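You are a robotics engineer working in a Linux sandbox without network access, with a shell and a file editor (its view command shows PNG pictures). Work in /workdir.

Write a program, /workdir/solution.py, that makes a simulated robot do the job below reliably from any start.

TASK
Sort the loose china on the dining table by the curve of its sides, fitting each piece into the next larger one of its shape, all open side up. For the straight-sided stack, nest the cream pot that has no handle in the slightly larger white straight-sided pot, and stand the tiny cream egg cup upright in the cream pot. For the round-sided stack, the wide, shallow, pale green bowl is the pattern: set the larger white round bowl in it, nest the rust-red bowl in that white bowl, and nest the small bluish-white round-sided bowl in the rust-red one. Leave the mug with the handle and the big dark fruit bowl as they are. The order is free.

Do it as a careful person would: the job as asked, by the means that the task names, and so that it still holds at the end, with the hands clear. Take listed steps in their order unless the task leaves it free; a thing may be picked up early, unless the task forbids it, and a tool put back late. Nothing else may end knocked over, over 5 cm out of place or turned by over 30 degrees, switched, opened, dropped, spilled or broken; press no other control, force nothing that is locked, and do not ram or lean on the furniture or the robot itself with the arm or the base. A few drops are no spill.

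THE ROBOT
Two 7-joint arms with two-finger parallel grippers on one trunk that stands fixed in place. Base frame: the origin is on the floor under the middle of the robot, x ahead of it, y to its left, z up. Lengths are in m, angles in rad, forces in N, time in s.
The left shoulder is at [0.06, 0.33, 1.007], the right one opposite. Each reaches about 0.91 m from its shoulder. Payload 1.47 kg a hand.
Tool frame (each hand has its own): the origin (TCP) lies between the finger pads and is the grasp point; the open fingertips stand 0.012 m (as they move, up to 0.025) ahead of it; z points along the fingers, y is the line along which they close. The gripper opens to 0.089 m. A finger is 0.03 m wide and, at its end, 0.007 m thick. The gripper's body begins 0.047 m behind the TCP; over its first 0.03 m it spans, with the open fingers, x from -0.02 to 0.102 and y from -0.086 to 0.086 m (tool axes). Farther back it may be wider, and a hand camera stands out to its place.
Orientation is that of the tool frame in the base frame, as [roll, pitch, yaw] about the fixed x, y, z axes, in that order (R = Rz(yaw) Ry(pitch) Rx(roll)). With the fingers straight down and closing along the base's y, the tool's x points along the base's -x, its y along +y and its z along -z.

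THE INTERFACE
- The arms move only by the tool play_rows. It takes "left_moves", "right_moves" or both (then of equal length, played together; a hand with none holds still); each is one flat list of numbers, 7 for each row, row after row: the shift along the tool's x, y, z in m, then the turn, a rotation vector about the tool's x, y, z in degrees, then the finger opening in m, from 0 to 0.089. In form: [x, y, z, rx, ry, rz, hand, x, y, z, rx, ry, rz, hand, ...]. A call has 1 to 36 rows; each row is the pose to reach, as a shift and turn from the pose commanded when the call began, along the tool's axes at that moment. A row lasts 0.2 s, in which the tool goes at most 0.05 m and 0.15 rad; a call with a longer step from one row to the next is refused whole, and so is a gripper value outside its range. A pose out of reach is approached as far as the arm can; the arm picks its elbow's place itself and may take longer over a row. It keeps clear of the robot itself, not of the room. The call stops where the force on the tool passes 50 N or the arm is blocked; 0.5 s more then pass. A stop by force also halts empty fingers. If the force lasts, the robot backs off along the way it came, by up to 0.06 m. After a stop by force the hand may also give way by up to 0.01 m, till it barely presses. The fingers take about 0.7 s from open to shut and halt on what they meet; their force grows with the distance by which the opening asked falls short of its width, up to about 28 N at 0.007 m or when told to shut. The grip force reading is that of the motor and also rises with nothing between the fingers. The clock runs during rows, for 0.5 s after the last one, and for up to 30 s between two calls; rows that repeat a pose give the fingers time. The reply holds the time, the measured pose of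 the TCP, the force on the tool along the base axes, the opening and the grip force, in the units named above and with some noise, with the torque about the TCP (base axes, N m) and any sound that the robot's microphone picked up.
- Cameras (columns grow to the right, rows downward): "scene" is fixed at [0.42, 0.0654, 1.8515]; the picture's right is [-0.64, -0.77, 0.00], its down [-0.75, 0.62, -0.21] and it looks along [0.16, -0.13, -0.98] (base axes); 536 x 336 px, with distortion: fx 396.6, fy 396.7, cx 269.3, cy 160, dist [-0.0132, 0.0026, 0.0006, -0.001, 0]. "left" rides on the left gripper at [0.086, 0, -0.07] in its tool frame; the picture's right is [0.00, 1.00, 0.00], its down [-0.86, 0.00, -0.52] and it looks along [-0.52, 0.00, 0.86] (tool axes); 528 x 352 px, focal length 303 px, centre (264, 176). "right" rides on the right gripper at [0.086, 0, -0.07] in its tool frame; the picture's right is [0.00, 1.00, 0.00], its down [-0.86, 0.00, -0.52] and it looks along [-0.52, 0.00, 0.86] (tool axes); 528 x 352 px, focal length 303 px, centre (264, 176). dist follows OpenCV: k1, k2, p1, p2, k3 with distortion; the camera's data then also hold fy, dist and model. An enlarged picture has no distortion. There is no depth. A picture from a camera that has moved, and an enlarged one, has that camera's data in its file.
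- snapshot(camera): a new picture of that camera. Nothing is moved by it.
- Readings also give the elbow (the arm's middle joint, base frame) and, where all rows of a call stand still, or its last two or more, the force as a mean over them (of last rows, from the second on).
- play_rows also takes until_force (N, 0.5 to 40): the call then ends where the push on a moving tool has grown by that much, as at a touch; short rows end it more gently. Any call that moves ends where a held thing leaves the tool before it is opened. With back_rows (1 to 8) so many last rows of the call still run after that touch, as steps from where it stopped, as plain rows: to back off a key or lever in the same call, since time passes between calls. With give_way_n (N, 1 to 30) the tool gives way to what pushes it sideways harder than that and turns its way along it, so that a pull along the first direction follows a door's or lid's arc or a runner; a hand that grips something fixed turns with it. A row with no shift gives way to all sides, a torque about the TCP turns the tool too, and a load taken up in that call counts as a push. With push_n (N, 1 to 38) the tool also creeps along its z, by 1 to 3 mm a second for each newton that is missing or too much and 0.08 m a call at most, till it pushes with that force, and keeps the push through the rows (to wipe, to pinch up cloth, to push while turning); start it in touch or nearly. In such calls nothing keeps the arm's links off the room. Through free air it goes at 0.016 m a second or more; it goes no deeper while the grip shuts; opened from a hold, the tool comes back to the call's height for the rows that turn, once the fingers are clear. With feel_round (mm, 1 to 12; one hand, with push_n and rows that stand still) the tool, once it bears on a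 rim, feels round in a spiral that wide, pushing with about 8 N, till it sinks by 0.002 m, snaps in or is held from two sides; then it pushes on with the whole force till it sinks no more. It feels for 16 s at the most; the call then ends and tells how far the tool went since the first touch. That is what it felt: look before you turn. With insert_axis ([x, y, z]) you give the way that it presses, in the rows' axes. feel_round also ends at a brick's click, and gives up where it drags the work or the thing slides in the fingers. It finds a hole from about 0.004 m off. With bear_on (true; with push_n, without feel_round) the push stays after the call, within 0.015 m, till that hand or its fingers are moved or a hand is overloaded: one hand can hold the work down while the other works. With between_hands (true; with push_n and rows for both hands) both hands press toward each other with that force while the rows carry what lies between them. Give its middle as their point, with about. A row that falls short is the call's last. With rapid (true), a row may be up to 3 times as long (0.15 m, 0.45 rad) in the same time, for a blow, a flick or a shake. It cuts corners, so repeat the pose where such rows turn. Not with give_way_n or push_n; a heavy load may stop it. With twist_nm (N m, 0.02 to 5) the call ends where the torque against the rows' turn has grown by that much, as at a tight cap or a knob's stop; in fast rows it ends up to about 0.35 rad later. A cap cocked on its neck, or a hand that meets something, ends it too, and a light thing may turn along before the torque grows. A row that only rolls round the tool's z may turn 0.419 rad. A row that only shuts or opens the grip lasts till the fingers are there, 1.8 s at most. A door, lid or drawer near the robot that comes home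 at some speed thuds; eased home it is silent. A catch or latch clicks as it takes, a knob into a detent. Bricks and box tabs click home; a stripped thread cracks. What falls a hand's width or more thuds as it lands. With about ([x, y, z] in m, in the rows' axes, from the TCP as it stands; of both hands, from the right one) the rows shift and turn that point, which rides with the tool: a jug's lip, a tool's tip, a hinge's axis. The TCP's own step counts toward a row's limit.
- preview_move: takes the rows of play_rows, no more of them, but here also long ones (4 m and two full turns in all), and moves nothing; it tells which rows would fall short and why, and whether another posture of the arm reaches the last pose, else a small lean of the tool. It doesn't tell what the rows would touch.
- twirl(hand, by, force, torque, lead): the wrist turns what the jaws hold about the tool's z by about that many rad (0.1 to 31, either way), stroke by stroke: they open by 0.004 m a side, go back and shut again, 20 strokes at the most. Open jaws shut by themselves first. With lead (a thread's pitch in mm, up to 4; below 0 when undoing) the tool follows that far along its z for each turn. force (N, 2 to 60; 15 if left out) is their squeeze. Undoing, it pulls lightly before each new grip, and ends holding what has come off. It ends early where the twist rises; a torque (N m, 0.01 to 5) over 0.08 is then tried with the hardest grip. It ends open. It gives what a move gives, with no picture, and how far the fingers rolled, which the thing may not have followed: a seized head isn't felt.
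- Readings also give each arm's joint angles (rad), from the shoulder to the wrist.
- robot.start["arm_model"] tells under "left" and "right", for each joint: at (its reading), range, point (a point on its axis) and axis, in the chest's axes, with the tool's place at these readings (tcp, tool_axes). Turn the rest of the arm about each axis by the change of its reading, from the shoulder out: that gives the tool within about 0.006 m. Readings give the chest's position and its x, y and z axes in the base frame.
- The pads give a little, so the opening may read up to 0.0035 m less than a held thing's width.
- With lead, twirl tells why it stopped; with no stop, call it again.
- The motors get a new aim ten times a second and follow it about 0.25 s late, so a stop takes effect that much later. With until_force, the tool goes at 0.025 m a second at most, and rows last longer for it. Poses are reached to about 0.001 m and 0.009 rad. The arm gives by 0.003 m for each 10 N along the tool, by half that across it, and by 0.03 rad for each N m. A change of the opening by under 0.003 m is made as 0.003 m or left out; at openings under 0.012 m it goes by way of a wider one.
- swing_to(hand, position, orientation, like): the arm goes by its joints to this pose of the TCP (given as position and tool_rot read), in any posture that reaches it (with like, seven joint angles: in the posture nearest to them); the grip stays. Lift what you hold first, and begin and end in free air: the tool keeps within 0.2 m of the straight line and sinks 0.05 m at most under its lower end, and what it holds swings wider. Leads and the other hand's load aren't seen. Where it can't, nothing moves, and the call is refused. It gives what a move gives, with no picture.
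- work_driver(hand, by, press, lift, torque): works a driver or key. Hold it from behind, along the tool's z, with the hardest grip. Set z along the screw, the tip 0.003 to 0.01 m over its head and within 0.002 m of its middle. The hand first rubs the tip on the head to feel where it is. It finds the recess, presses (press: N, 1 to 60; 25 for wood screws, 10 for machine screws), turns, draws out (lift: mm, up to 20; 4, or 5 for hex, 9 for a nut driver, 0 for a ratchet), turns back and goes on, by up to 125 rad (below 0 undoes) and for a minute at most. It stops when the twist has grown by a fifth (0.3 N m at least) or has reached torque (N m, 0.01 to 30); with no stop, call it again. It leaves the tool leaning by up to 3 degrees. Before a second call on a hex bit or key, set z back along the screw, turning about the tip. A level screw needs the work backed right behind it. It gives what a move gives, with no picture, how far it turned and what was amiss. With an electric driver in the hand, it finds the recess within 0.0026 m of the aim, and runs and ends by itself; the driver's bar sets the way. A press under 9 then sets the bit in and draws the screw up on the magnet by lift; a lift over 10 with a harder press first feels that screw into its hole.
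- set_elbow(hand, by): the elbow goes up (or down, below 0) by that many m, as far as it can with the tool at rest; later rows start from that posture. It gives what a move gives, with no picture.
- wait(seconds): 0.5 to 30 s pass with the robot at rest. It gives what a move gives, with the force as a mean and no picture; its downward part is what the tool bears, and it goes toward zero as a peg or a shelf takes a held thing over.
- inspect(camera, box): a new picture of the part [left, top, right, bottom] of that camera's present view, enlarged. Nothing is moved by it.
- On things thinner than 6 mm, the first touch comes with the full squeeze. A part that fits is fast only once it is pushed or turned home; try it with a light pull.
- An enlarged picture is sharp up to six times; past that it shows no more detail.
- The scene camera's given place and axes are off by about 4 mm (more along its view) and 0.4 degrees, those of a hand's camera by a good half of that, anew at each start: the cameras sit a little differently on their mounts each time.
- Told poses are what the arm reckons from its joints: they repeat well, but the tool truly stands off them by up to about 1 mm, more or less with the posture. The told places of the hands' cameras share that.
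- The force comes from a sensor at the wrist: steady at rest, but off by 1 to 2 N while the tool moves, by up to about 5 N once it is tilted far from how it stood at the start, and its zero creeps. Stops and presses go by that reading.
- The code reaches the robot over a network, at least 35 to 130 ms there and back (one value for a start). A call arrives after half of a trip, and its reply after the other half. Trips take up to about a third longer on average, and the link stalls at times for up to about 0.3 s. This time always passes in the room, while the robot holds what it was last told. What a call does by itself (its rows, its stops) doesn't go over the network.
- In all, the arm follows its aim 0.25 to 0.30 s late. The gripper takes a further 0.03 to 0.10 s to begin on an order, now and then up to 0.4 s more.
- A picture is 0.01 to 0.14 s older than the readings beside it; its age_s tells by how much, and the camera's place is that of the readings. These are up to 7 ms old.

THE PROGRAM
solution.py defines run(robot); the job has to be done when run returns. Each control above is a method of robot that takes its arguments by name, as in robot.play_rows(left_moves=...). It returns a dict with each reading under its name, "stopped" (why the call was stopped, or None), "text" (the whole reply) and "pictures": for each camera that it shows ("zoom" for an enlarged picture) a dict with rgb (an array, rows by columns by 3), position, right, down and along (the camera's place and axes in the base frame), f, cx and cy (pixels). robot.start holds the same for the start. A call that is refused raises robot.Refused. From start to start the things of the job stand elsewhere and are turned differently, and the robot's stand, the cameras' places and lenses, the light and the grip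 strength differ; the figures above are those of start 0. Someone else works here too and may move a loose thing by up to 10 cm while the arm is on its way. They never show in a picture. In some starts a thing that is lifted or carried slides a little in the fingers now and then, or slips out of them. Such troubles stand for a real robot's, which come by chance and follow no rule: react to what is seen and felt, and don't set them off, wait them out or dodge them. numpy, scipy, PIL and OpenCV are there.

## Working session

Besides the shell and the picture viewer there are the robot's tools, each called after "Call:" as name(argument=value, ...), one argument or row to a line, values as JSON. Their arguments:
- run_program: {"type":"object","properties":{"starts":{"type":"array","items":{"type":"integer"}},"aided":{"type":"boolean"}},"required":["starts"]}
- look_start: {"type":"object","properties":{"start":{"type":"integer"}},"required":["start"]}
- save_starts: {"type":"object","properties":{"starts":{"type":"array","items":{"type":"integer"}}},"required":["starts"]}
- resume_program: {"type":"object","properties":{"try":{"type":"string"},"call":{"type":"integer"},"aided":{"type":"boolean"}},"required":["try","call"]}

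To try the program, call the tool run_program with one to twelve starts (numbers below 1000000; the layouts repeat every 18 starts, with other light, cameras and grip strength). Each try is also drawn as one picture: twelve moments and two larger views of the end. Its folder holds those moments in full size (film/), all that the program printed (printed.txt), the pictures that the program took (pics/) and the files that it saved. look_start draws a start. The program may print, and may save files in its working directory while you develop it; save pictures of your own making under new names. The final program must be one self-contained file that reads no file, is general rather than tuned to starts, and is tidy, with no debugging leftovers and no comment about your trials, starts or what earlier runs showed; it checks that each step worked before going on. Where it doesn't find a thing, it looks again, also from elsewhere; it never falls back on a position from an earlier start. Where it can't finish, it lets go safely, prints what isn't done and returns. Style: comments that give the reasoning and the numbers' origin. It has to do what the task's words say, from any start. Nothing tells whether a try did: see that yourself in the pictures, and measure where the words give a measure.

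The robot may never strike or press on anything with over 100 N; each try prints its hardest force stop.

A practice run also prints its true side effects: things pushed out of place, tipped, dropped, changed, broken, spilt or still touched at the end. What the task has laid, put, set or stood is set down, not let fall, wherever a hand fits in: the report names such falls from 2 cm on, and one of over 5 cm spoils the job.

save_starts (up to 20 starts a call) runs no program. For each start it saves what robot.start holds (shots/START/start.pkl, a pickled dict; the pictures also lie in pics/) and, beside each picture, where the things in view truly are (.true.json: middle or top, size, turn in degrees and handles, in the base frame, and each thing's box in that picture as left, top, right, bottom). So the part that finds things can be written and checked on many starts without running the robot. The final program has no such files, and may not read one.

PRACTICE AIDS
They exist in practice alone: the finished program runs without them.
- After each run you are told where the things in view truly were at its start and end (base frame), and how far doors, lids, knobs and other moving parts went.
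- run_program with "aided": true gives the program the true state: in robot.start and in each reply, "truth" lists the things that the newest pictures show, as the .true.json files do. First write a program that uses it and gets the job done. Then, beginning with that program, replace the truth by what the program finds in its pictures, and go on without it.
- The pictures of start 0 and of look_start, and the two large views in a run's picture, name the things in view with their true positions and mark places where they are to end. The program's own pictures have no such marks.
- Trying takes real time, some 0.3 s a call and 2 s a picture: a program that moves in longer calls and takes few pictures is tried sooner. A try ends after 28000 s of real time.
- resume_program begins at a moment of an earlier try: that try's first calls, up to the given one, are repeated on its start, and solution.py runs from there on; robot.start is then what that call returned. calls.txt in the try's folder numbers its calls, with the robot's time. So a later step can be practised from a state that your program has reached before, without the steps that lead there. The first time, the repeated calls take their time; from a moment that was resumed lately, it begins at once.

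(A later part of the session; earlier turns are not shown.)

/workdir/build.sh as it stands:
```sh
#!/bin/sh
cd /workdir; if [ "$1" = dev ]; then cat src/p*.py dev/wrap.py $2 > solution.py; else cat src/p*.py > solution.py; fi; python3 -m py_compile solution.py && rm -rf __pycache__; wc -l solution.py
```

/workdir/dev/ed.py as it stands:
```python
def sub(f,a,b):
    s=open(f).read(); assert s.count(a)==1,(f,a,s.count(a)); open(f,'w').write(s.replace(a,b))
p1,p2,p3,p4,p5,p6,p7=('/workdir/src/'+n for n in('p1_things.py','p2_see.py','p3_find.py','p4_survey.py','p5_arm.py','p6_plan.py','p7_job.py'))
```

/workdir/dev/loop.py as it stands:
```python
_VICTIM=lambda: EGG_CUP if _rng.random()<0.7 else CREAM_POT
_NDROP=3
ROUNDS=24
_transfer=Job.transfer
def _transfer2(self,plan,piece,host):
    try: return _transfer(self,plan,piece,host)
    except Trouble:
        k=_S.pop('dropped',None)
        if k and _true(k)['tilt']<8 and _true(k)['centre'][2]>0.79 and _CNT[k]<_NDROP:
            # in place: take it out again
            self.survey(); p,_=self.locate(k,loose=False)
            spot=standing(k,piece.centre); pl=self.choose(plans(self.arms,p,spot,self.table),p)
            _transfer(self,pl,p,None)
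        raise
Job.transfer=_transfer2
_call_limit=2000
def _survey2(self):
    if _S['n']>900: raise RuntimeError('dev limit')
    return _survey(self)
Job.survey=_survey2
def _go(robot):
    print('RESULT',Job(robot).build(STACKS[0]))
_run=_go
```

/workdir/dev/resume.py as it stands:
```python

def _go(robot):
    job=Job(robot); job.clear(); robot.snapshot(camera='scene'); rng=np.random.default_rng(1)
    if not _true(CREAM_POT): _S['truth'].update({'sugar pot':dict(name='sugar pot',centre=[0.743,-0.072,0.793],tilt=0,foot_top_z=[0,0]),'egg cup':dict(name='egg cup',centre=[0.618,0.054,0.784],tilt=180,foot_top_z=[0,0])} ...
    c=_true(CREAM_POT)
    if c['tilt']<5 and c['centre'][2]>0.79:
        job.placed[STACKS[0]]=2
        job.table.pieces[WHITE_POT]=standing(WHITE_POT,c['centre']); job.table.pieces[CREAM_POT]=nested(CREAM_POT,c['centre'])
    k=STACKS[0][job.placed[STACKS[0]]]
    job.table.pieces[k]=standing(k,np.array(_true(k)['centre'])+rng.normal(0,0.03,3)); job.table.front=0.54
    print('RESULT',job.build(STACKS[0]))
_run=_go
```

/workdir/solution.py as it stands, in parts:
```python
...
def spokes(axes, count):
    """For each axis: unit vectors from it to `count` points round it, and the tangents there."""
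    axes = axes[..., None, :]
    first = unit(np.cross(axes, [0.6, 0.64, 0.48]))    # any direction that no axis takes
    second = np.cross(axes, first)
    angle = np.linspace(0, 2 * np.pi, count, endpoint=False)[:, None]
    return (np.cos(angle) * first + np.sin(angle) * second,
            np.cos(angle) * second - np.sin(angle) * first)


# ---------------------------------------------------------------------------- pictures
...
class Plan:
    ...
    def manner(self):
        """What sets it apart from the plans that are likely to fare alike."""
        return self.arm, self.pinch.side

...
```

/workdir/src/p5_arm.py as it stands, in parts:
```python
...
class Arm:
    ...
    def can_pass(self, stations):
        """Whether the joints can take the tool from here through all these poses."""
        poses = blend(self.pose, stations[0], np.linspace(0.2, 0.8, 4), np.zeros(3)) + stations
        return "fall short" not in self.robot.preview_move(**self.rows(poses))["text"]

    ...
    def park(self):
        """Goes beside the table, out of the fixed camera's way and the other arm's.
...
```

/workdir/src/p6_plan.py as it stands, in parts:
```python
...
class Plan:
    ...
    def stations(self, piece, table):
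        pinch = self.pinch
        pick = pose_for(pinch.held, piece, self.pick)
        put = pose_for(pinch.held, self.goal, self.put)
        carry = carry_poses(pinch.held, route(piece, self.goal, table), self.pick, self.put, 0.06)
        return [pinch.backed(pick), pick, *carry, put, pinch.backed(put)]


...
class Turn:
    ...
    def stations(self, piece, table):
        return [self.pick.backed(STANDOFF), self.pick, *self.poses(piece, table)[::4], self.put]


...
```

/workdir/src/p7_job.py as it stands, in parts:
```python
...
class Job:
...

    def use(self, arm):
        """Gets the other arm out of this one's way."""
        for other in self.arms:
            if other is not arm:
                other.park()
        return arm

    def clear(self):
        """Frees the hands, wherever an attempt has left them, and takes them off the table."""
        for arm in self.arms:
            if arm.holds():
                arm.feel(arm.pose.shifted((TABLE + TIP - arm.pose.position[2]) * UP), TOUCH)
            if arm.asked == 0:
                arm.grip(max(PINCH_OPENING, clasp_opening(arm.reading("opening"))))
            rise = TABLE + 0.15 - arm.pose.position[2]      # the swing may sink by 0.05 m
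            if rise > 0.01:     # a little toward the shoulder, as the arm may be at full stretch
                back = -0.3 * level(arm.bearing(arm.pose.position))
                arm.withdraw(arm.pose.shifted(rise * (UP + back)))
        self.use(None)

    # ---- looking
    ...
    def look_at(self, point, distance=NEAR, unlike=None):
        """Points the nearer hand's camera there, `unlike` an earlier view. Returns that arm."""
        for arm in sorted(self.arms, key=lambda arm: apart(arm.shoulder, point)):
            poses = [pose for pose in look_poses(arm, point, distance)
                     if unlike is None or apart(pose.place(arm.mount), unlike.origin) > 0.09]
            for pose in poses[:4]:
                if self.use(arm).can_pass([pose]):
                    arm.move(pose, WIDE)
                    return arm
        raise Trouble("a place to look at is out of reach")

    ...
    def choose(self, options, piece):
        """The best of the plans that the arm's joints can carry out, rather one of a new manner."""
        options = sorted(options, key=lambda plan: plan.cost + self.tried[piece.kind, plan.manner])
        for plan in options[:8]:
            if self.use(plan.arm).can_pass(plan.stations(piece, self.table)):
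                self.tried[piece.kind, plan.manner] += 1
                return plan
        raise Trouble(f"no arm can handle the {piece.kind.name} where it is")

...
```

```bash
cd /workdir; for s in 450 451 453 455 457 459 460 462; do echo == $s; grep -v '^$' runs/043_start$s/printed.txt | grep -E 'DROP|^Setback|^Look|turns the|tips the|File' | grep -v 'forced drop' | cut -c1-110 | uniq -c; done; grep -v '^$' runs/043_start460/printed.txt | grep -E 'SEARCH|TURN' | cut -c1-170 | tail -12
```

```text
== 450
      1 Setback: the cream pot is not where it was.
      1   DROP egg cup at 0.039 -> off host 0.093 z 0.782 tilt 87
      1 The right arm turns the toppled egg cup.
      1 The left arm turns the toppled egg cup.
      1   DROP egg cup at 0.054 -> off host 0.181 z 0.782 tilt 86
      1 The left arm turns the toppled egg cup.
      1 The right arm turns the toppled egg cup.
      1 Setback: the egg cup slipped out of the fingers.
      1   DROP egg cup at 0.013 -> off host 0.238 z 0.782 tilt 87
      1 The right arm turns the toppled egg cup.
== 451
      1   DROP egg cup at 0.004 -> off host 0.047 z 0.845 tilt 7
      1   DROP egg cup at 0.074 -> off host 0.077 z 0.782 tilt 86
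      2 The right arm turns the toppled egg cup.
      1 Setback: the egg cup is not where it was.
      1   DROP egg cup at 0.050 -> off host 0.146 z 0.782 tilt 87
      1 The right arm turns the toppled egg cup.
== 453
      1   DROP egg cup at 0.040 -> off host 0.073 z 0.782 tilt 87
      1 The right arm turns the toppled egg cup.
      1 The left arm turns the toppled egg cup.
      1   DROP egg cup at 0.071 -> off host 0.111 z 0.782 tilt 87
      2 The right arm turns the toppled egg cup.
      1 Setback: the egg cup slipped out of the fingers.
      1   DROP egg cup at 0.044 -> off host 0.102 z 0.782 tilt 87
      2 The left arm turns the toppled egg cup.
== 455
      1   DROP egg cup at 0.034 -> off host 0.100 z 0.785 tilt 74
      1 The left arm turns the toppled egg cup.
      1   DROP egg cup at 0.090 -> off host 0.073 z 0.782 tilt 87
      1 The right arm turns the toppled egg cup.
      1   DROP egg cup at 0.024 -> off host 0.065 z 0.787 tilt 9
== 457
      1   DROP egg cup at 0.019 -> off host 0.139 z 0.782 tilt 87
      1 The right arm turns the toppled egg cup.
      1 The left arm turns the toppled egg cup.
      1   DROP egg cup at 0.072 -> off host 0.124 z 0.782 tilt 87
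      1 The left arm turns the toppled egg cup.
      1 Setback: the left arm was stopped in row 5 (left hand): the held thing left the tool; the commanded pose is no
      1 The right arm turns the toppled egg cup.
      1   DROP egg cup at 0.055 -> off host 0.156 z 0.782 tilt 86
      1 The right arm turns the toppled egg cup.
== 459
      1   DROP egg cup at 0.056 -> off host 0.093 z 0.782 tilt 87
      1 The left arm turns the toppled egg cup.
      1   DROP egg cup at 0.062 -> off host 0.175 z 0.782 tilt 87
      1 The right arm turns the toppled egg cup.
      1   DROP egg cup at 0.068 -> off host 0.186 z 0.782 tilt 86
      1 The right arm turns the toppled egg cup.
      1 Setback: the right arm was stopped in row 4 (right hand): the held thing left the tool; the commanded pose is 
      1 The right arm turns the toppled egg cup.
      1 Setback: the right arm falls short of its aim.
      1 The left arm turns the toppled egg cup.
      1 The right arm turns the toppled egg cup.
== 460
      1   DROP egg cup at 0.011 -> off host 0.069 z 0.784 tilt 0
      1   DROP egg cup at 0.013 -> off host 0.151 z 0.782 tilt 87
      6 Setback: no arm can handle the egg cup where it is.
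      1 The right arm turns the toppled egg cup.
      1   DROP egg cup at 0.022 -> off host 0.095 z 0.782 tilt 86
      1 Setback: no arm can handle the egg cup where it is.
     13 Setback: a place to look at is out of reach.
== 462
      1   DROP cream pot at 0.046 -> off host 0.108 z 0.796 tilt 84
      1 The left arm turns the toppled cream pot.
      1   DROP cream pot at 0.107 -> off host 0.136 z 0.788 tilt 0
      1   DROP cream pot at 0.084 -> off host 0.139 z 0.796 tilt 85
      1 The right arm turns the toppled cream pot.
  TURN right cost 3.0 w 0.048 lengthways 0.00 picklean 12 aside 0.000 put h 30 lean 70 -> tilt 7 az 30 at [ 0.62  -0.     0.786]
  TURN right cost 3.1 w 0.048 lengthways 0.00 picklean 12 aside 0.000 put h 0 lean 70 -> tilt 7 az 0 at [ 0.64  -0.02   0.786]
  TURN right cost 3.1 w 0.048 lengthways 0.00 picklean 12 aside 0.000 put h -30 lean 70 -> tilt 7 az -30 at [ 0.62  -0.     0.786]
  TURN right cost 3.1 w 0.048 lengthways 0.00 picklean 12 aside 0.000 put h 0 lean 70 -> tilt 7 az 0 at [0.6   0.04  0.786]
     SEARCH #275 egg cup at [ 0.76  -0.014  0.86 ] moved [103.5 -37.8  77.2] tilt 24.9 score 0.22 err [ 78.5 -25.5  55.8] true tilt 87 cpu 5
     SEARCH outline #275 egg cup at [0.673 0.006 0.782] tilt 88.5 az 132 score 0.55 err [-0.3  0.1 -0.4] true tilt 87
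  TURN right cost 2.8 w 0.048 lengthways 0.00 picklean 12 aside 0.000 put h 0 lean 70 -> tilt 7 az 0 at [ 0.64  -0.     0.786]
  TURN right cost 2.8 w 0.048 lengthways 0.00 picklean 12 aside 0.000 put h 0 lean 70 -> tilt 7 az 0 at [ 0.64  -0.     0.786]
     SEARCH #336 egg cup at [ 0.803 -0.083  0.836] moved [ -7.  -23.7  28. ] tilt 42.8 score 0.47 err [-97.3 -18.1  36.4] true tilt 87 cpu 5
     SEARCH outline #336 egg cup at [ 0.803 -0.061  0.782] tilt 86.0 az 49 score 0.30 err [-101.2  -11.5    0.2] true tilt 87
     SEARCH #346 egg cup at [ 0.821 -0.035  0.837] moved [-81.3  14.5  29.5] tilt 54.2 score 0.41 err [-91.7  -4.   41.4] true tilt 87 cpu 5
     SEARCH outline #346 egg cup at [ 0.905 -0.048  0.782] tilt 84.6 az 39 score 0.53 err [ 1.4  1.3 -0.4] true tilt 87
```

```bash
cd /workdir; grep -v '^$' runs/043_start460/printed.txt | grep -E 'preview' | cut -c1-150 | sed 's/short by.*//' | sed 's/row [0-9, ]* (/(/' | sort | uniq -c | sort -rn | head -8; f() { grep -v '^$' runs/043_start$1/printed.txt | grep -v -e SURVEYfit  | cut -c1-215; }; f 459 | grep -B7 -A3 -E 'held thing left the tool;|falls short'; f 457 | grep -B7 -A1 -E 'held thing left the tool;'; f 460 | grep -A12 'SEARCH outline #346' | sed 's/ q\[[^]]*\]//' | cut -c1-170
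```

```text
     48    preview right hand would fall short: (row 3: the arm is stretched; 
     13    preview left hand would fall short: (row 1: the arm is stretched; 
     10    preview left hand would fall short: (row 2: the arm is stretched; 
      5    preview left hand would fall short: (row 5: joint 7 at its end (1 is at the shoulder); 
      3    preview left hand would fall short: (row 3: the arm is stretched; 
      1    preview right hand would fall short: (row 2: the arm is stretched; 
      1    preview right hand would fall short: (row 1: the arm is stretched; 
     fit #267 egg cup at [0.643 0.    0.81 ] moved [-0.6  0.7  0.6] tilt 0.5 score 0.57 seen 0.81 err [0.7 1.2 1.8] true tilt 0
   #268 t468.2 play_ r 1r p[0.6496, -0.0194, 0.8447] F[-0.6, 0.0, 0.4] q[-0.3, 1.1, 1.2, 1.4, -1.1, 1.1, 0.5] op 0.0236 0.1 | [0.642, -0.001, 0.784] tilt 0 z [0.76, 0.808] 
   #269 t470.2 play_ r 7r p[0.6488, -0.018, 0.82] F[-0.2, -0.2, 0.4] q[-0.3, 1.1, 1.2, 1.4, -1.1, 1.1, 0.5] op 0.0236 0.0 | [0.642, -0.001, 0.784] tilt 0 z [0.76, 0.808] 
   #270 t471.4 play_ r 1r p[0.6489, -0.0183, 0.82] F[-0.3, -0.4, 0.5] q[-0.3, 1.1, 1.2, 1.4, -1.1, 1.1, 0.5] op 0.0109 28.5 | [0.643, -0.001, 0.784] tilt 1 z [0.76, 0.809] 
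   #271 t472.5 play_ r 2r p[0.6484, -0.0186, 0.8379] F[-0.1, -0.1, -0.1] q[-0.3, 1.1, 1.2, 1.4, -1.1, 1.1, 0.5] op 0.0109 27.6 | [0.642, -0.001, 0.802] tilt 1 z [0.778, 0.827] 
     fit #272 egg cup at [0.643 0.    0.828] moved [ 0.5 -0.  -0.1] tilt 0.7 score 0.58 seen 0.63 err [0.7 1.3 1.6] true tilt 1
   #273 t474.1 play_ r 9r p[0.6654, -0.036, 0.894] F[-0.4, 0.3, 0.3] q[-0.3, 1.0, 1.2, 1.3, -1.0, 1.2, 0.6] op 0.0 23.0 | [0.71, -0.013, 0.782] tilt 86 z [0.748, 0.817] stopped in row 4 (right hand): the held thing 
Setback: the right arm was stopped in row 4 (right hand): the held thing left the tool; the commanded pose is now the measured one.
   #274 t475.1 play_ r 1r p[0.6657, -0.0365, 0.8942] F[-0.2, 0.1, 0.2] q[-0.3, 1.0, 1.2, 1.3, -1.0, 1.2, 0.6] op 0.0239 0.2 | [0.715, -0.008, 0.782] tilt 87 z [0.748, 0.815] 
   #275 t476.1 play_ r 2r p[0.6615, -0.0383, 0.9098] F[0.0, 0.1, 0.2] q[-0.3, 1.0, 1.2, 1.4, -1.0, 1.2, 0.6] op 0.0239 0.0 | [0.715, -0.008, 0.782] tilt 87 z [0.748, 0.815] 
   #276 t479.4 swing r 0r p[0.3795, -0.58, 1.0303] F[-0.1, -0.1, 0.3] q[-2.3, 0.8, 2.1, 2.1, -0.7, 1.6, 0.6] op 0.0239 0.0 | [0.715, -0.008, 0.782] tilt 87 z [0.748, 0.815] 
--
The right arm turns the toppled egg cup.
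   #296 t520.6 play_ r 20r p[0.6972, -0.0255, 0.8883] F[0.0, 0.0, 0.2] q[-0.1, 1.0, 1.0, 1.1, -0.8, 1.2, 1.1] op 0.062 0.1 | [0.715, -0.008, 0.782] tilt 87 z [0.748, 0.815] 
   #297 t522.0 play_ r 3r p[0.6954, -0.0159, 0.8783] F[-0.1, -0.3, -0.1] q[-0.1, 1.0, 0.9, 1.2, -0.9, 1.1, 1.6] op 0.062 0.0 | [0.715, -0.008, 0.782] tilt 87 z [0.748, 0.815] 
   #298 t526.6 play_ r 20r p[0.71, -0.0084, 0.8024] F[0.0, -0.1, 0.2] q[-0.0, 1.1, 0.8, 1.1, -0.9, 1.0, 1.6] op 0.062 0.1 | [0.715, -0.008, 0.782] tilt 87 z [0.748, 0.815] 
   #299 t527.6 play_ r 2r p[0.7114, -0.0075, 0.7948] F[-0.1, -0.2, 0.4] q[0.0, 1.1, 0.8, 1.1, -0.9, 1.0, 1.5] op 0.062 0.0 | [0.715, -0.008, 0.782] tilt 87 z [0.748, 0.815] 
   #300 t529.4 play_ r 1r p[0.712, -0.0083, 0.7947] F[0.0, -0.3, 0.2] q[0.0, 1.1, 0.8, 1.1, -0.9, 1.0, 1.6] op 0.0456 28.1 | [0.716, -0.009, 0.782] tilt 87 z [0.748, 0.815] 
   #301 t532.0 play_ r 4r p[0.707, 0.0081, 0.8192] F[-3.4, -1.8, 11.0] q[0.0, 1.1, 0.9, 1.1, -0.9, 1.0, 1.6] op 0.0251 27.5 | [0.731, -0.001, 0.782] tilt 86 z [0.748, 0.815] 
Setback: the right arm falls short of its aim.
   #302 t533.0 play_ r 9r p[0.7064, 0.0078, 0.8196] F[-0.4, -0.5, 0.8] q[0.0, 1.1, 0.9, 1.1, -0.9, 1.1, 1.6] op 0.0251 26.7 | [0.73, -0.002, 0.782] tilt 87 z [0.749, 0.815] stopped in row 2 (right hand): the force o
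   #303 t534.3 play_ r 1r p[0.7059, 0.0069, 0.819] F[-0.2, -0.3, 0.3] q[0.0, 1.1, 0.9, 1.1, -0.9, 1.1, 1.6] op 0.0387 0.1 | [0.731, -0.003, 0.782] tilt 87 z [0.748, 0.815] 
   #304 t536.5 play_ r 8r p[0.6811, -0.0062, 0.9094] F[0.1, -0.6, 0.2] q[-0.1, 0.9, 1.0, 1.2, -0.8, 1.2, 1.6] op 0.0387 0.0 | [0.731, -0.003, 0.782] tilt 87 z [0.748, 0.815] 
   #198 t343.6 play_ l 20r p[0.7637, -0.0083, 0.8025] F[0.2, 0.3, 0.2] q[0.1, 1.2, 0.7, 1.0, -0.9, 0.8, 1.9] op 0.0616 0.0 | [0.772, -0.011, 0.782] tilt 87 z [0.751, 0.813] 
   #199 t344.7 play_ l 2r p[0.7665, -0.0086, 0.795] F[0.3, 0.2, -0.1] q[0.1, 1.2, 0.7, 1.0, -0.9, 0.8, 1.9] op 0.0616 0.0 | [0.772, -0.011, 0.782] tilt 87 z [0.751, 0.813] 
   #200 t346.5 play_ l 1r p[0.7666, -0.0087, 0.7955] F[0.8, 0.2, -0.1] q[0.1, 1.2, 0.7, 1.0, -0.9, 0.8, 1.9] op 0.0451 27.0 | [0.772, -0.011, 0.782] tilt 87 z [0.751, 0.813] 
   #201 t348.5 play_ l 4r p[0.7623, -0.0229, 0.811] F[0.6, 0.1, -1.1] q[0.1, 1.2, 0.7, 1.0, -0.9, 0.8, 1.9] op 0.0408 27.8 | [0.779, -0.016, 0.784] tilt 85 z [0.75, 0.818] 
   #202 t353.1 play_ l 20r p[0.7036, -0.0303, 0.8294] F[0.4, 0.2, -0.6] q[0.1, 1.2, 0.9, 1.0, -0.8, 1.1, 1.4] op 0.0408 27.6 | [0.718, -0.028, 0.801] tilt 83 z [0.765, 0.836] 
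   #203 t357.0 play_ l 16r p[0.6399, -0.0011, 0.8297] F[0.8, 0.1, -1.2] q[-0.0, 1.1, 1.0, 1.2, -0.8, 1.3, 0.9] op 0.0408 27.4 | [0.653, -0.001, 0.8] tilt 83 z [0.764, 0.836] 
   #204 t358.5 play_ l 11r p[0.634, 0.0, 0.8295] F[0.2, 0.1, 0.1] q[-0.1, 0.8, 0.8, 1.7, -1.4, 0.8, 1.5] op 0.0 20.4 | [0.689, 0.012, 0.782] tilt 86 z [0.753, 0.811] stopped in row 5 (left hand): the held thing left
Setback: the left arm was stopped in row 5 (left hand): the held thing left the tool; the commanded pose is now the measured one.
   #205 t359.9 play_ l 1r p[0.6336, -0.0002, 0.8292] F[0.0, 0.3, -0.2] q[-0.1, 0.8, 0.8, 1.7, -1.4, 0.8, 1.5] op 0.024 0.1 | [0.689, 0.011, 0.782] tilt 86 z [0.752, 0.812] 
     SEARCH outline #346 egg cup at [ 0.905 -0.048  0.782] tilt 84.6 az 39 score 0.53 err [ 1.4  1.3 -0.4] true tilt 87
   #347 t567.6 swing l 0r p[0.3802, 0.5799, 1.0297] F[0.0, 0.5, 0.1] op 0.0888 0.2 | [0.904, -0.049, 0.782] tilt 87 z [0.751, 0.812] 
   #349 t572.1 play_ r 18r p[0.7499, -0.0869, 0.9427] F[0.2, 0.0, 0.2] op 0.0888 0.0 | [0.904, -0.049, 0.782] tilt 87 z [0.751, 0.812] 
     fit #350 cream pot at [ 0.81  -0.061  0.823] moved [ 0.3 -1.3  2.5] tilt 0.3 score 0.75 seen 1.00 err [ 0.6 -1.1  2.4] true tilt 0
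     fit #350 white pot at [ 0.81  -0.064  0.821] moved [ 0.1 -3.5  0.8] tilt 0.3 score 0.71 seen 0.96 err [0.6 0.7 0.8] true tilt 0
Setback: no arm can handle the egg cup where it is.
   #351 t581.5 swing r 0r p[0.38, -0.5803, 1.0297] F[0.4, -0.2, -0.2] op 0.0888 0.1 | [0.904, -0.049, 0.782] tilt 87 z [0.751, 0.812] 
   #359 t588.9 play_ l 20r p[0.7972, 0.0639, 0.8987] F[1.5, 1.4, 1.0] op 0.0888 0.0 | [0.904, -0.049, 0.782] tilt 87 z [0.751, 0.812] 
   #360 t590.1 play_ l 2r p[0.8371, 0.0076, 0.886] F[1.6, 1.2, 0.9] op 0.0888 0.1 | [0.904, -0.049, 0.782] tilt 87 z [0.751, 0.812] 
     fit #361 egg cup at [ 0.927 -0.037  0.776] moved [ 3.1 -4.3 -7.8] tilt 84.7 score 0.50 seen 1.00 err [ 4.4 -2.7 -8.2] true tilt 87
   preview left hand would fall short: row 3 (row 3: the arm is stretched; short by 0.002 m and 0.279 rad; another posture of the arm reaches the last pose)
   preview left hand would fall short: row 1, 2, 3, 4 (row 1: the arm is stretched; short by 0.002 m and 0.07 rad; another posture of the arm reaches the last pose)
Setback: a place to look at is out of reach.
```

```bash
cd /workdir/dev; python3 - <<'E'
from ed import *
sub(p7,'''    def use(self, arm):
        """Gets the other arm out of this one's way."""
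        for other in self.arms:
            if other is not arm:
                other.park()
        return arm
''','''    def ready(self, arm, stations):
        """Gets the other arm out of the way. Returns whether this one can pass the stations."""
        for other in self.arms:
            if other is not arm:
                other.park()
        if arm.can_pass(stations):
            return True
        arm.park()      # stretched out, it may be unable to turn its wrist on the way there
        return arm.can_pass(stations)
''')
sub(p7,'''        self.use(None)
''','''        for arm in self.arms:
            arm.park()
''')
sub(p7,'''if self.use(arm).can_pass([pose]):''','''if self.ready(arm, [pose]):''')
sub(p7,'''if self.use(plan.arm).can_pass(plan.stations(piece, self.table)):''','''if self.ready(plan.arm, plan.stations(piece, self.table)):''')
E
cd ..; grep -n 'use(' src/*.py dev/wrap.py dev/drop2.py dev/loop.py dev/resume.py; grep -n 'PARKED\|Setback: no arm' runs/043_start460/printed.txt | head -3; grep -v '^$' runs/043_start460/printed.txt | grep -A3 'Setback: forced' | cut -c1-120; cat dev/resume.py dev/shim.py > /tmp/h.py; ./build.sh dev /tmp/h.py
```

```text
138:Setback: no arm can handle the egg cup where it is.
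171:Setback: no arm can handle the egg cup where it is.
204:Setback: no arm can handle the egg cup where it is.
Setback: forced drop.
   #65 t93.3 play_ r 1r p[0.8014, -0.0793, 0.9039] F[0.2, -0.6, -0.1] q[-0.1, 1.1, 1.0, 1.0, -1.1, 1.0, 0.7] op 0.024 0.
   #66 t96.5 swing r 0r p[0.3792, -0.5797, 1.0298] F[0.3, -0.3, 0.5] q[-2.3, 0.9, 2.1, 2.1, -0.7, 1.6, 0.6] op 0.024 0.1
     SURVEYfit #68 cream pot at [ 0.809 -0.061  0.82 ] moved [-1.2  3.2  0.1] tilt 0.1 score 0.76 seen 1.00 err [-0.4 -0
--
Setback: forced drop.
   #98 t137.8 play_ r 1r p[0.7933, -0.0511, 0.9035] F[-0.1, -0.2, -0.5] q[-0.1, 1.2, 1.2, 0.9, -1.1, 1.1, -0.0] op 0.024
   #99 t141.0 swing r 0r p[0.3799, -0.5799, 1.0306] F[0.2, -0.3, -0.3] q[-2.3, 0.9, 2.1, 2.1, -0.7, 1.6, 0.6] op 0.024 0
     SURVEYfit #101 cream pot at [ 0.809 -0.061  0.82 ] moved [-0.7  1.   0.2] tilt 0.4 score 0.76 seen 1.00 err [ 0.3 -
--
Setback: forced drop.
   #323 t509.7 play_ r 1r p[0.7934, -0.0473, 0.9036] F[0.4, -0.8, 0.3] q[-0.1, 1.2, 1.1, 0.9, -1.2, 1.1, 0.1] op 0.024 0
   #324 t512.9 swing r 0r p[0.38, -0.5806, 1.0303] F[1.0, -0.5, 0.0] q[-2.3, 0.9, 2.1, 2.1, -0.7, 1.6, 0.6] op 0.024 0.1
     SURVEYfit #326 cream pot at [ 0.809 -0.06   0.82 ] moved [-0.6  1.9  0.4] tilt 0.2 score 0.76 seen 1.00 err [ 0.2  
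1692 solution.py
```

Call:
resume_program(
  try="043_start460",
  call=99,
  aided=true,
)

```text
start 460: the program ran to its end; ended at 281 s after 82 calls; force stops 0; side effects: none; picture: runs/044_start460/film.png
truly, at the start (base frame, m): sugar pot middle [0.578, -0.012, 0.788], turned -23.0 degrees; sugar basin1 top [0.812, -0.059, 0.765], turned 45.0 degrees; egg cup middle [0.576, 0.123, 0.784], turned 180.0 degrees; counter sugar top [0.578, -0.012, 0.765], turned -23.0 degrees; cereal bowl middle [0.555, -0.18, 0.788], turned 90.0 degrees; pasta bowl4 top [0.81, 0.16, 0.767], turned 90.0 degrees; soup bowl middle [0.596, 0.24, 0.791], turned 94.0 degrees; cereal bowl4 top [0.555, -0.18, 0.767], turned 90.0 degrees; dessert dish middle [0.795, -0.21, 0.783], turned 16.0 degrees; soup bowl3 top [0.596, 0.24, 0.767], turned 94.0 degrees
truly, at the end (base frame, m): sugar pot middle [0.81, -0.067, 0.793], turned -88.0 degrees; sugar basin1 top [0.809, -0.065, 0.765], turned 47.0 degrees; egg cup middle [0.813, -0.058, 0.794], turned 152.0 degrees; counter sugar top [0.81, -0.067, 0.77], turned -88.0 degrees; cereal bowl middle [0.555, -0.18, 0.788], turned 90.0 degrees; pasta bowl4 top [0.81, 0.16, 0.767], turned 90.0 degrees; soup bowl middle [0.596, 0.24, 0.791], turned 94.0 degrees; cereal bowl4 top [0.555, -0.18, 0.767], turned 90.0 degrees; dessert dish middle [0.795, -0.21, 0.783], turned 16.0 degrees; soup bowl3 top [0.596, 0.24, 0.767], turned 94.0 degrees; sugar basin middle [0.809, -0.065, 0.79], turned 47.0 degrees; pasta bowl middle [0.81, 0.16, 0.783], turned 90.0 degrees; pepper mill middle [1.01, -0.2, 0.85], turned 90.0 degrees; salt shaker middle [0.95, -0.28, 0.804], turned 90.0 degrees; fruit bowl middle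 [1.05, 0.05, 0.791], turned 90.0 degrees; napkin middle [0.679, -0.398, 0.761], its own corners [[0.818, -0.535, 0.761], [0.808, -0.26, 0.762], [0.541, -0.261, 0.766], [0.541, -0.539, 0.761]], 99% lying open
truly, parts that move: right dining table drawer slides from 0 (shut) to 605 (open) mm: 0 at the start, 0 to 0 on the way, 0 at the end; left dining table drawer slides from 0 (shut) to 605 (open) mm: 0 at the start, 0 to 0 on the way, 0 at the end
2.  -0.4] true tilt 0
     SURVEYfit #76 small bluish-white bowl at [ 0.794 -0.211  0.806] moved [-1.3 -1.2  0.4] tilt 0.2 score 0.69 seen 1.00 err [-1.2 -0.7  0.4] true tilt 0
   #78 t280.7 play_ r 18r p[0.7521, -0.0853, 0.9392] F[0.2, -0.6, -0.2] q[-0.3, 0.9, 1.0, 1.4, -1.0, 0.8, 1.3] op 0.0888 0.1 | [0.813, -0.058, 0.794] tilt 0 z [0.77, 0.818] 
     fit #79 egg cup at [ 0.812 -0.059  0.82 ] moved [ 0.  -0.1  0.9] tilt 0.1 score 0.77 seen 1.00 err [-0.5 -0.8  2.1] true tilt 0
     fit #79 cream pot at [ 0.812 -0.066  0.821] moved [-0.8 -7.6  0.5] tilt 0.0 score 0.75 seen 1.00 err [1.6 0.6 0. ] true tilt 0
     fit #79 white pot at [ 0.809 -0.065  0.82 ] moved [-2.3  1.5  0.5] tilt 0.2 score 0.72 seen 1.00 err [0.3 0.2 0.5] true tilt 0
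RESULT True
robot t 280.7 calls 79 cpu 28 real 291
```

```bash
cd /workdir/dev; python3 - <<'E'
from ed import *
sub(p6,'''"""What sets it apart from the plans that are likely to fare alike."""''','''"""What it shares with the plans that are likely to fare alike."""''')
sub(p1,'''            np.cos(angle) * second - np.sin(angle) * first)

''','''            np.cos(angle) * second - np.sin(angle) * first)
''') if open(p1).read().endswith('first)\n\n') else None
E
cd ..; ./build.sh; awk 'length>100{print FILENAME": "FNR}' solution.py; python3 -m pyflakes solution.py 2>&1 | head; python3 - <<'E'
import ast,re,collections
s=open('/workdir/solution.py').read(); t=ast.parse(s)
names=[n.name for n in ast.walk(t) if isinstance(n,(ast.FunctionDef,ast.ClassDef))]+[x.id for n in t.body if isinstance(n,ast.Assign) for x in n.targets if isinstance(x,ast.Name)]
print('unused:',[n for n in names if len(re.findall(r'\b'+n+r'\b',s))<2])
print('blank runs:',[(s[:m.start()].count('\n')+1,len(m.group())-1) for m in re.finditer(r'\n{4,}',s)])
print([ (s[:m.start()].count('\n')+1, len(m.group(1))-1) for m in re.finditer(r'(\n+)# -----',s)])
E
grep -n -i -E 'truth|pickle|open\(|debug|start [0-9]|trial|earlier run' solution.py; rm -rf /tmp/src_045; cp -r src /tmp/src_045; cp solution.py /tmp/solution_045.py
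```

```text
1584 solution.py
python3.13: No module named pyflakes
unused: ['run']
blank runs: []
[(23, 2), (180, 1), (513, 2), (644, 2), (856, 2), (1070, 2), (1225, 2)]
296:        trials = random.multivariate_normal(mean, cov, count, method="eigh")
297:        trials[0] = best[1]
298:        scores = score(trials)
300:        best = (scores[order[0]], trials[order[0]])
301:        steps = trials[order] - mean
302:        mean, cov = trials[order].mean(0), 0.3 * cov + 0.7 * steps.T @ steps / len(steps)
```

```bash
cd /workdir; sed -i 's/\btrials\b/samples/g' src/p2_see.py; echo >> src/p1_things.py; ./build.sh; sed -n 174,184p solution.py; sed -n 292,305p solution.py; awk 'length>100{print FILENAME": "FNR}' solution.py; rm -rf /tmp/src_045; cp -r src /tmp/src_045; cp solution.py /tmp/solution_045.py
```

```text
1585 solution.py
    """For each axis: unit vectors from it to `count` points round it, and the tangents there."""
    axes = axes[..., None, :]
    first = unit(np.cross(axes, [0.6, 0.64, 0.48]))    # any direction that no axis takes
    second = np.cross(axes, first)
    angle = np.linspace(0, 2 * np.pi, count, endpoint=False)[:, None]
    return (np.cos(angle) * first + np.sin(angle) * second,
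            np.cos(angle) * second - np.sin(angle) * first)


# ---------------------------------------------------------------------------- pictures

    """Climbs from `start` to the parameters with the best score (cross-entropy method)."""
    random = np.random.default_rng(0)
    mean, cov = np.array(start, float), np.diag(np.square(spread))
    best = (-np.inf, mean)
    for _ in range(rounds):
        samples = random.multivariate_normal(mean, cov, count, method="eigh")
        samples[0] = best[1]
        scores = score(samples)
        order = np.argsort(-scores)[:count // 8]
        best = (scores[order[0]], samples[order[0]])
        steps = samples[order] - mean
        mean, cov = samples[order].mean(0), 0.3 * cov + 0.7 * steps.T @ steps / len(steps)
    return best
```

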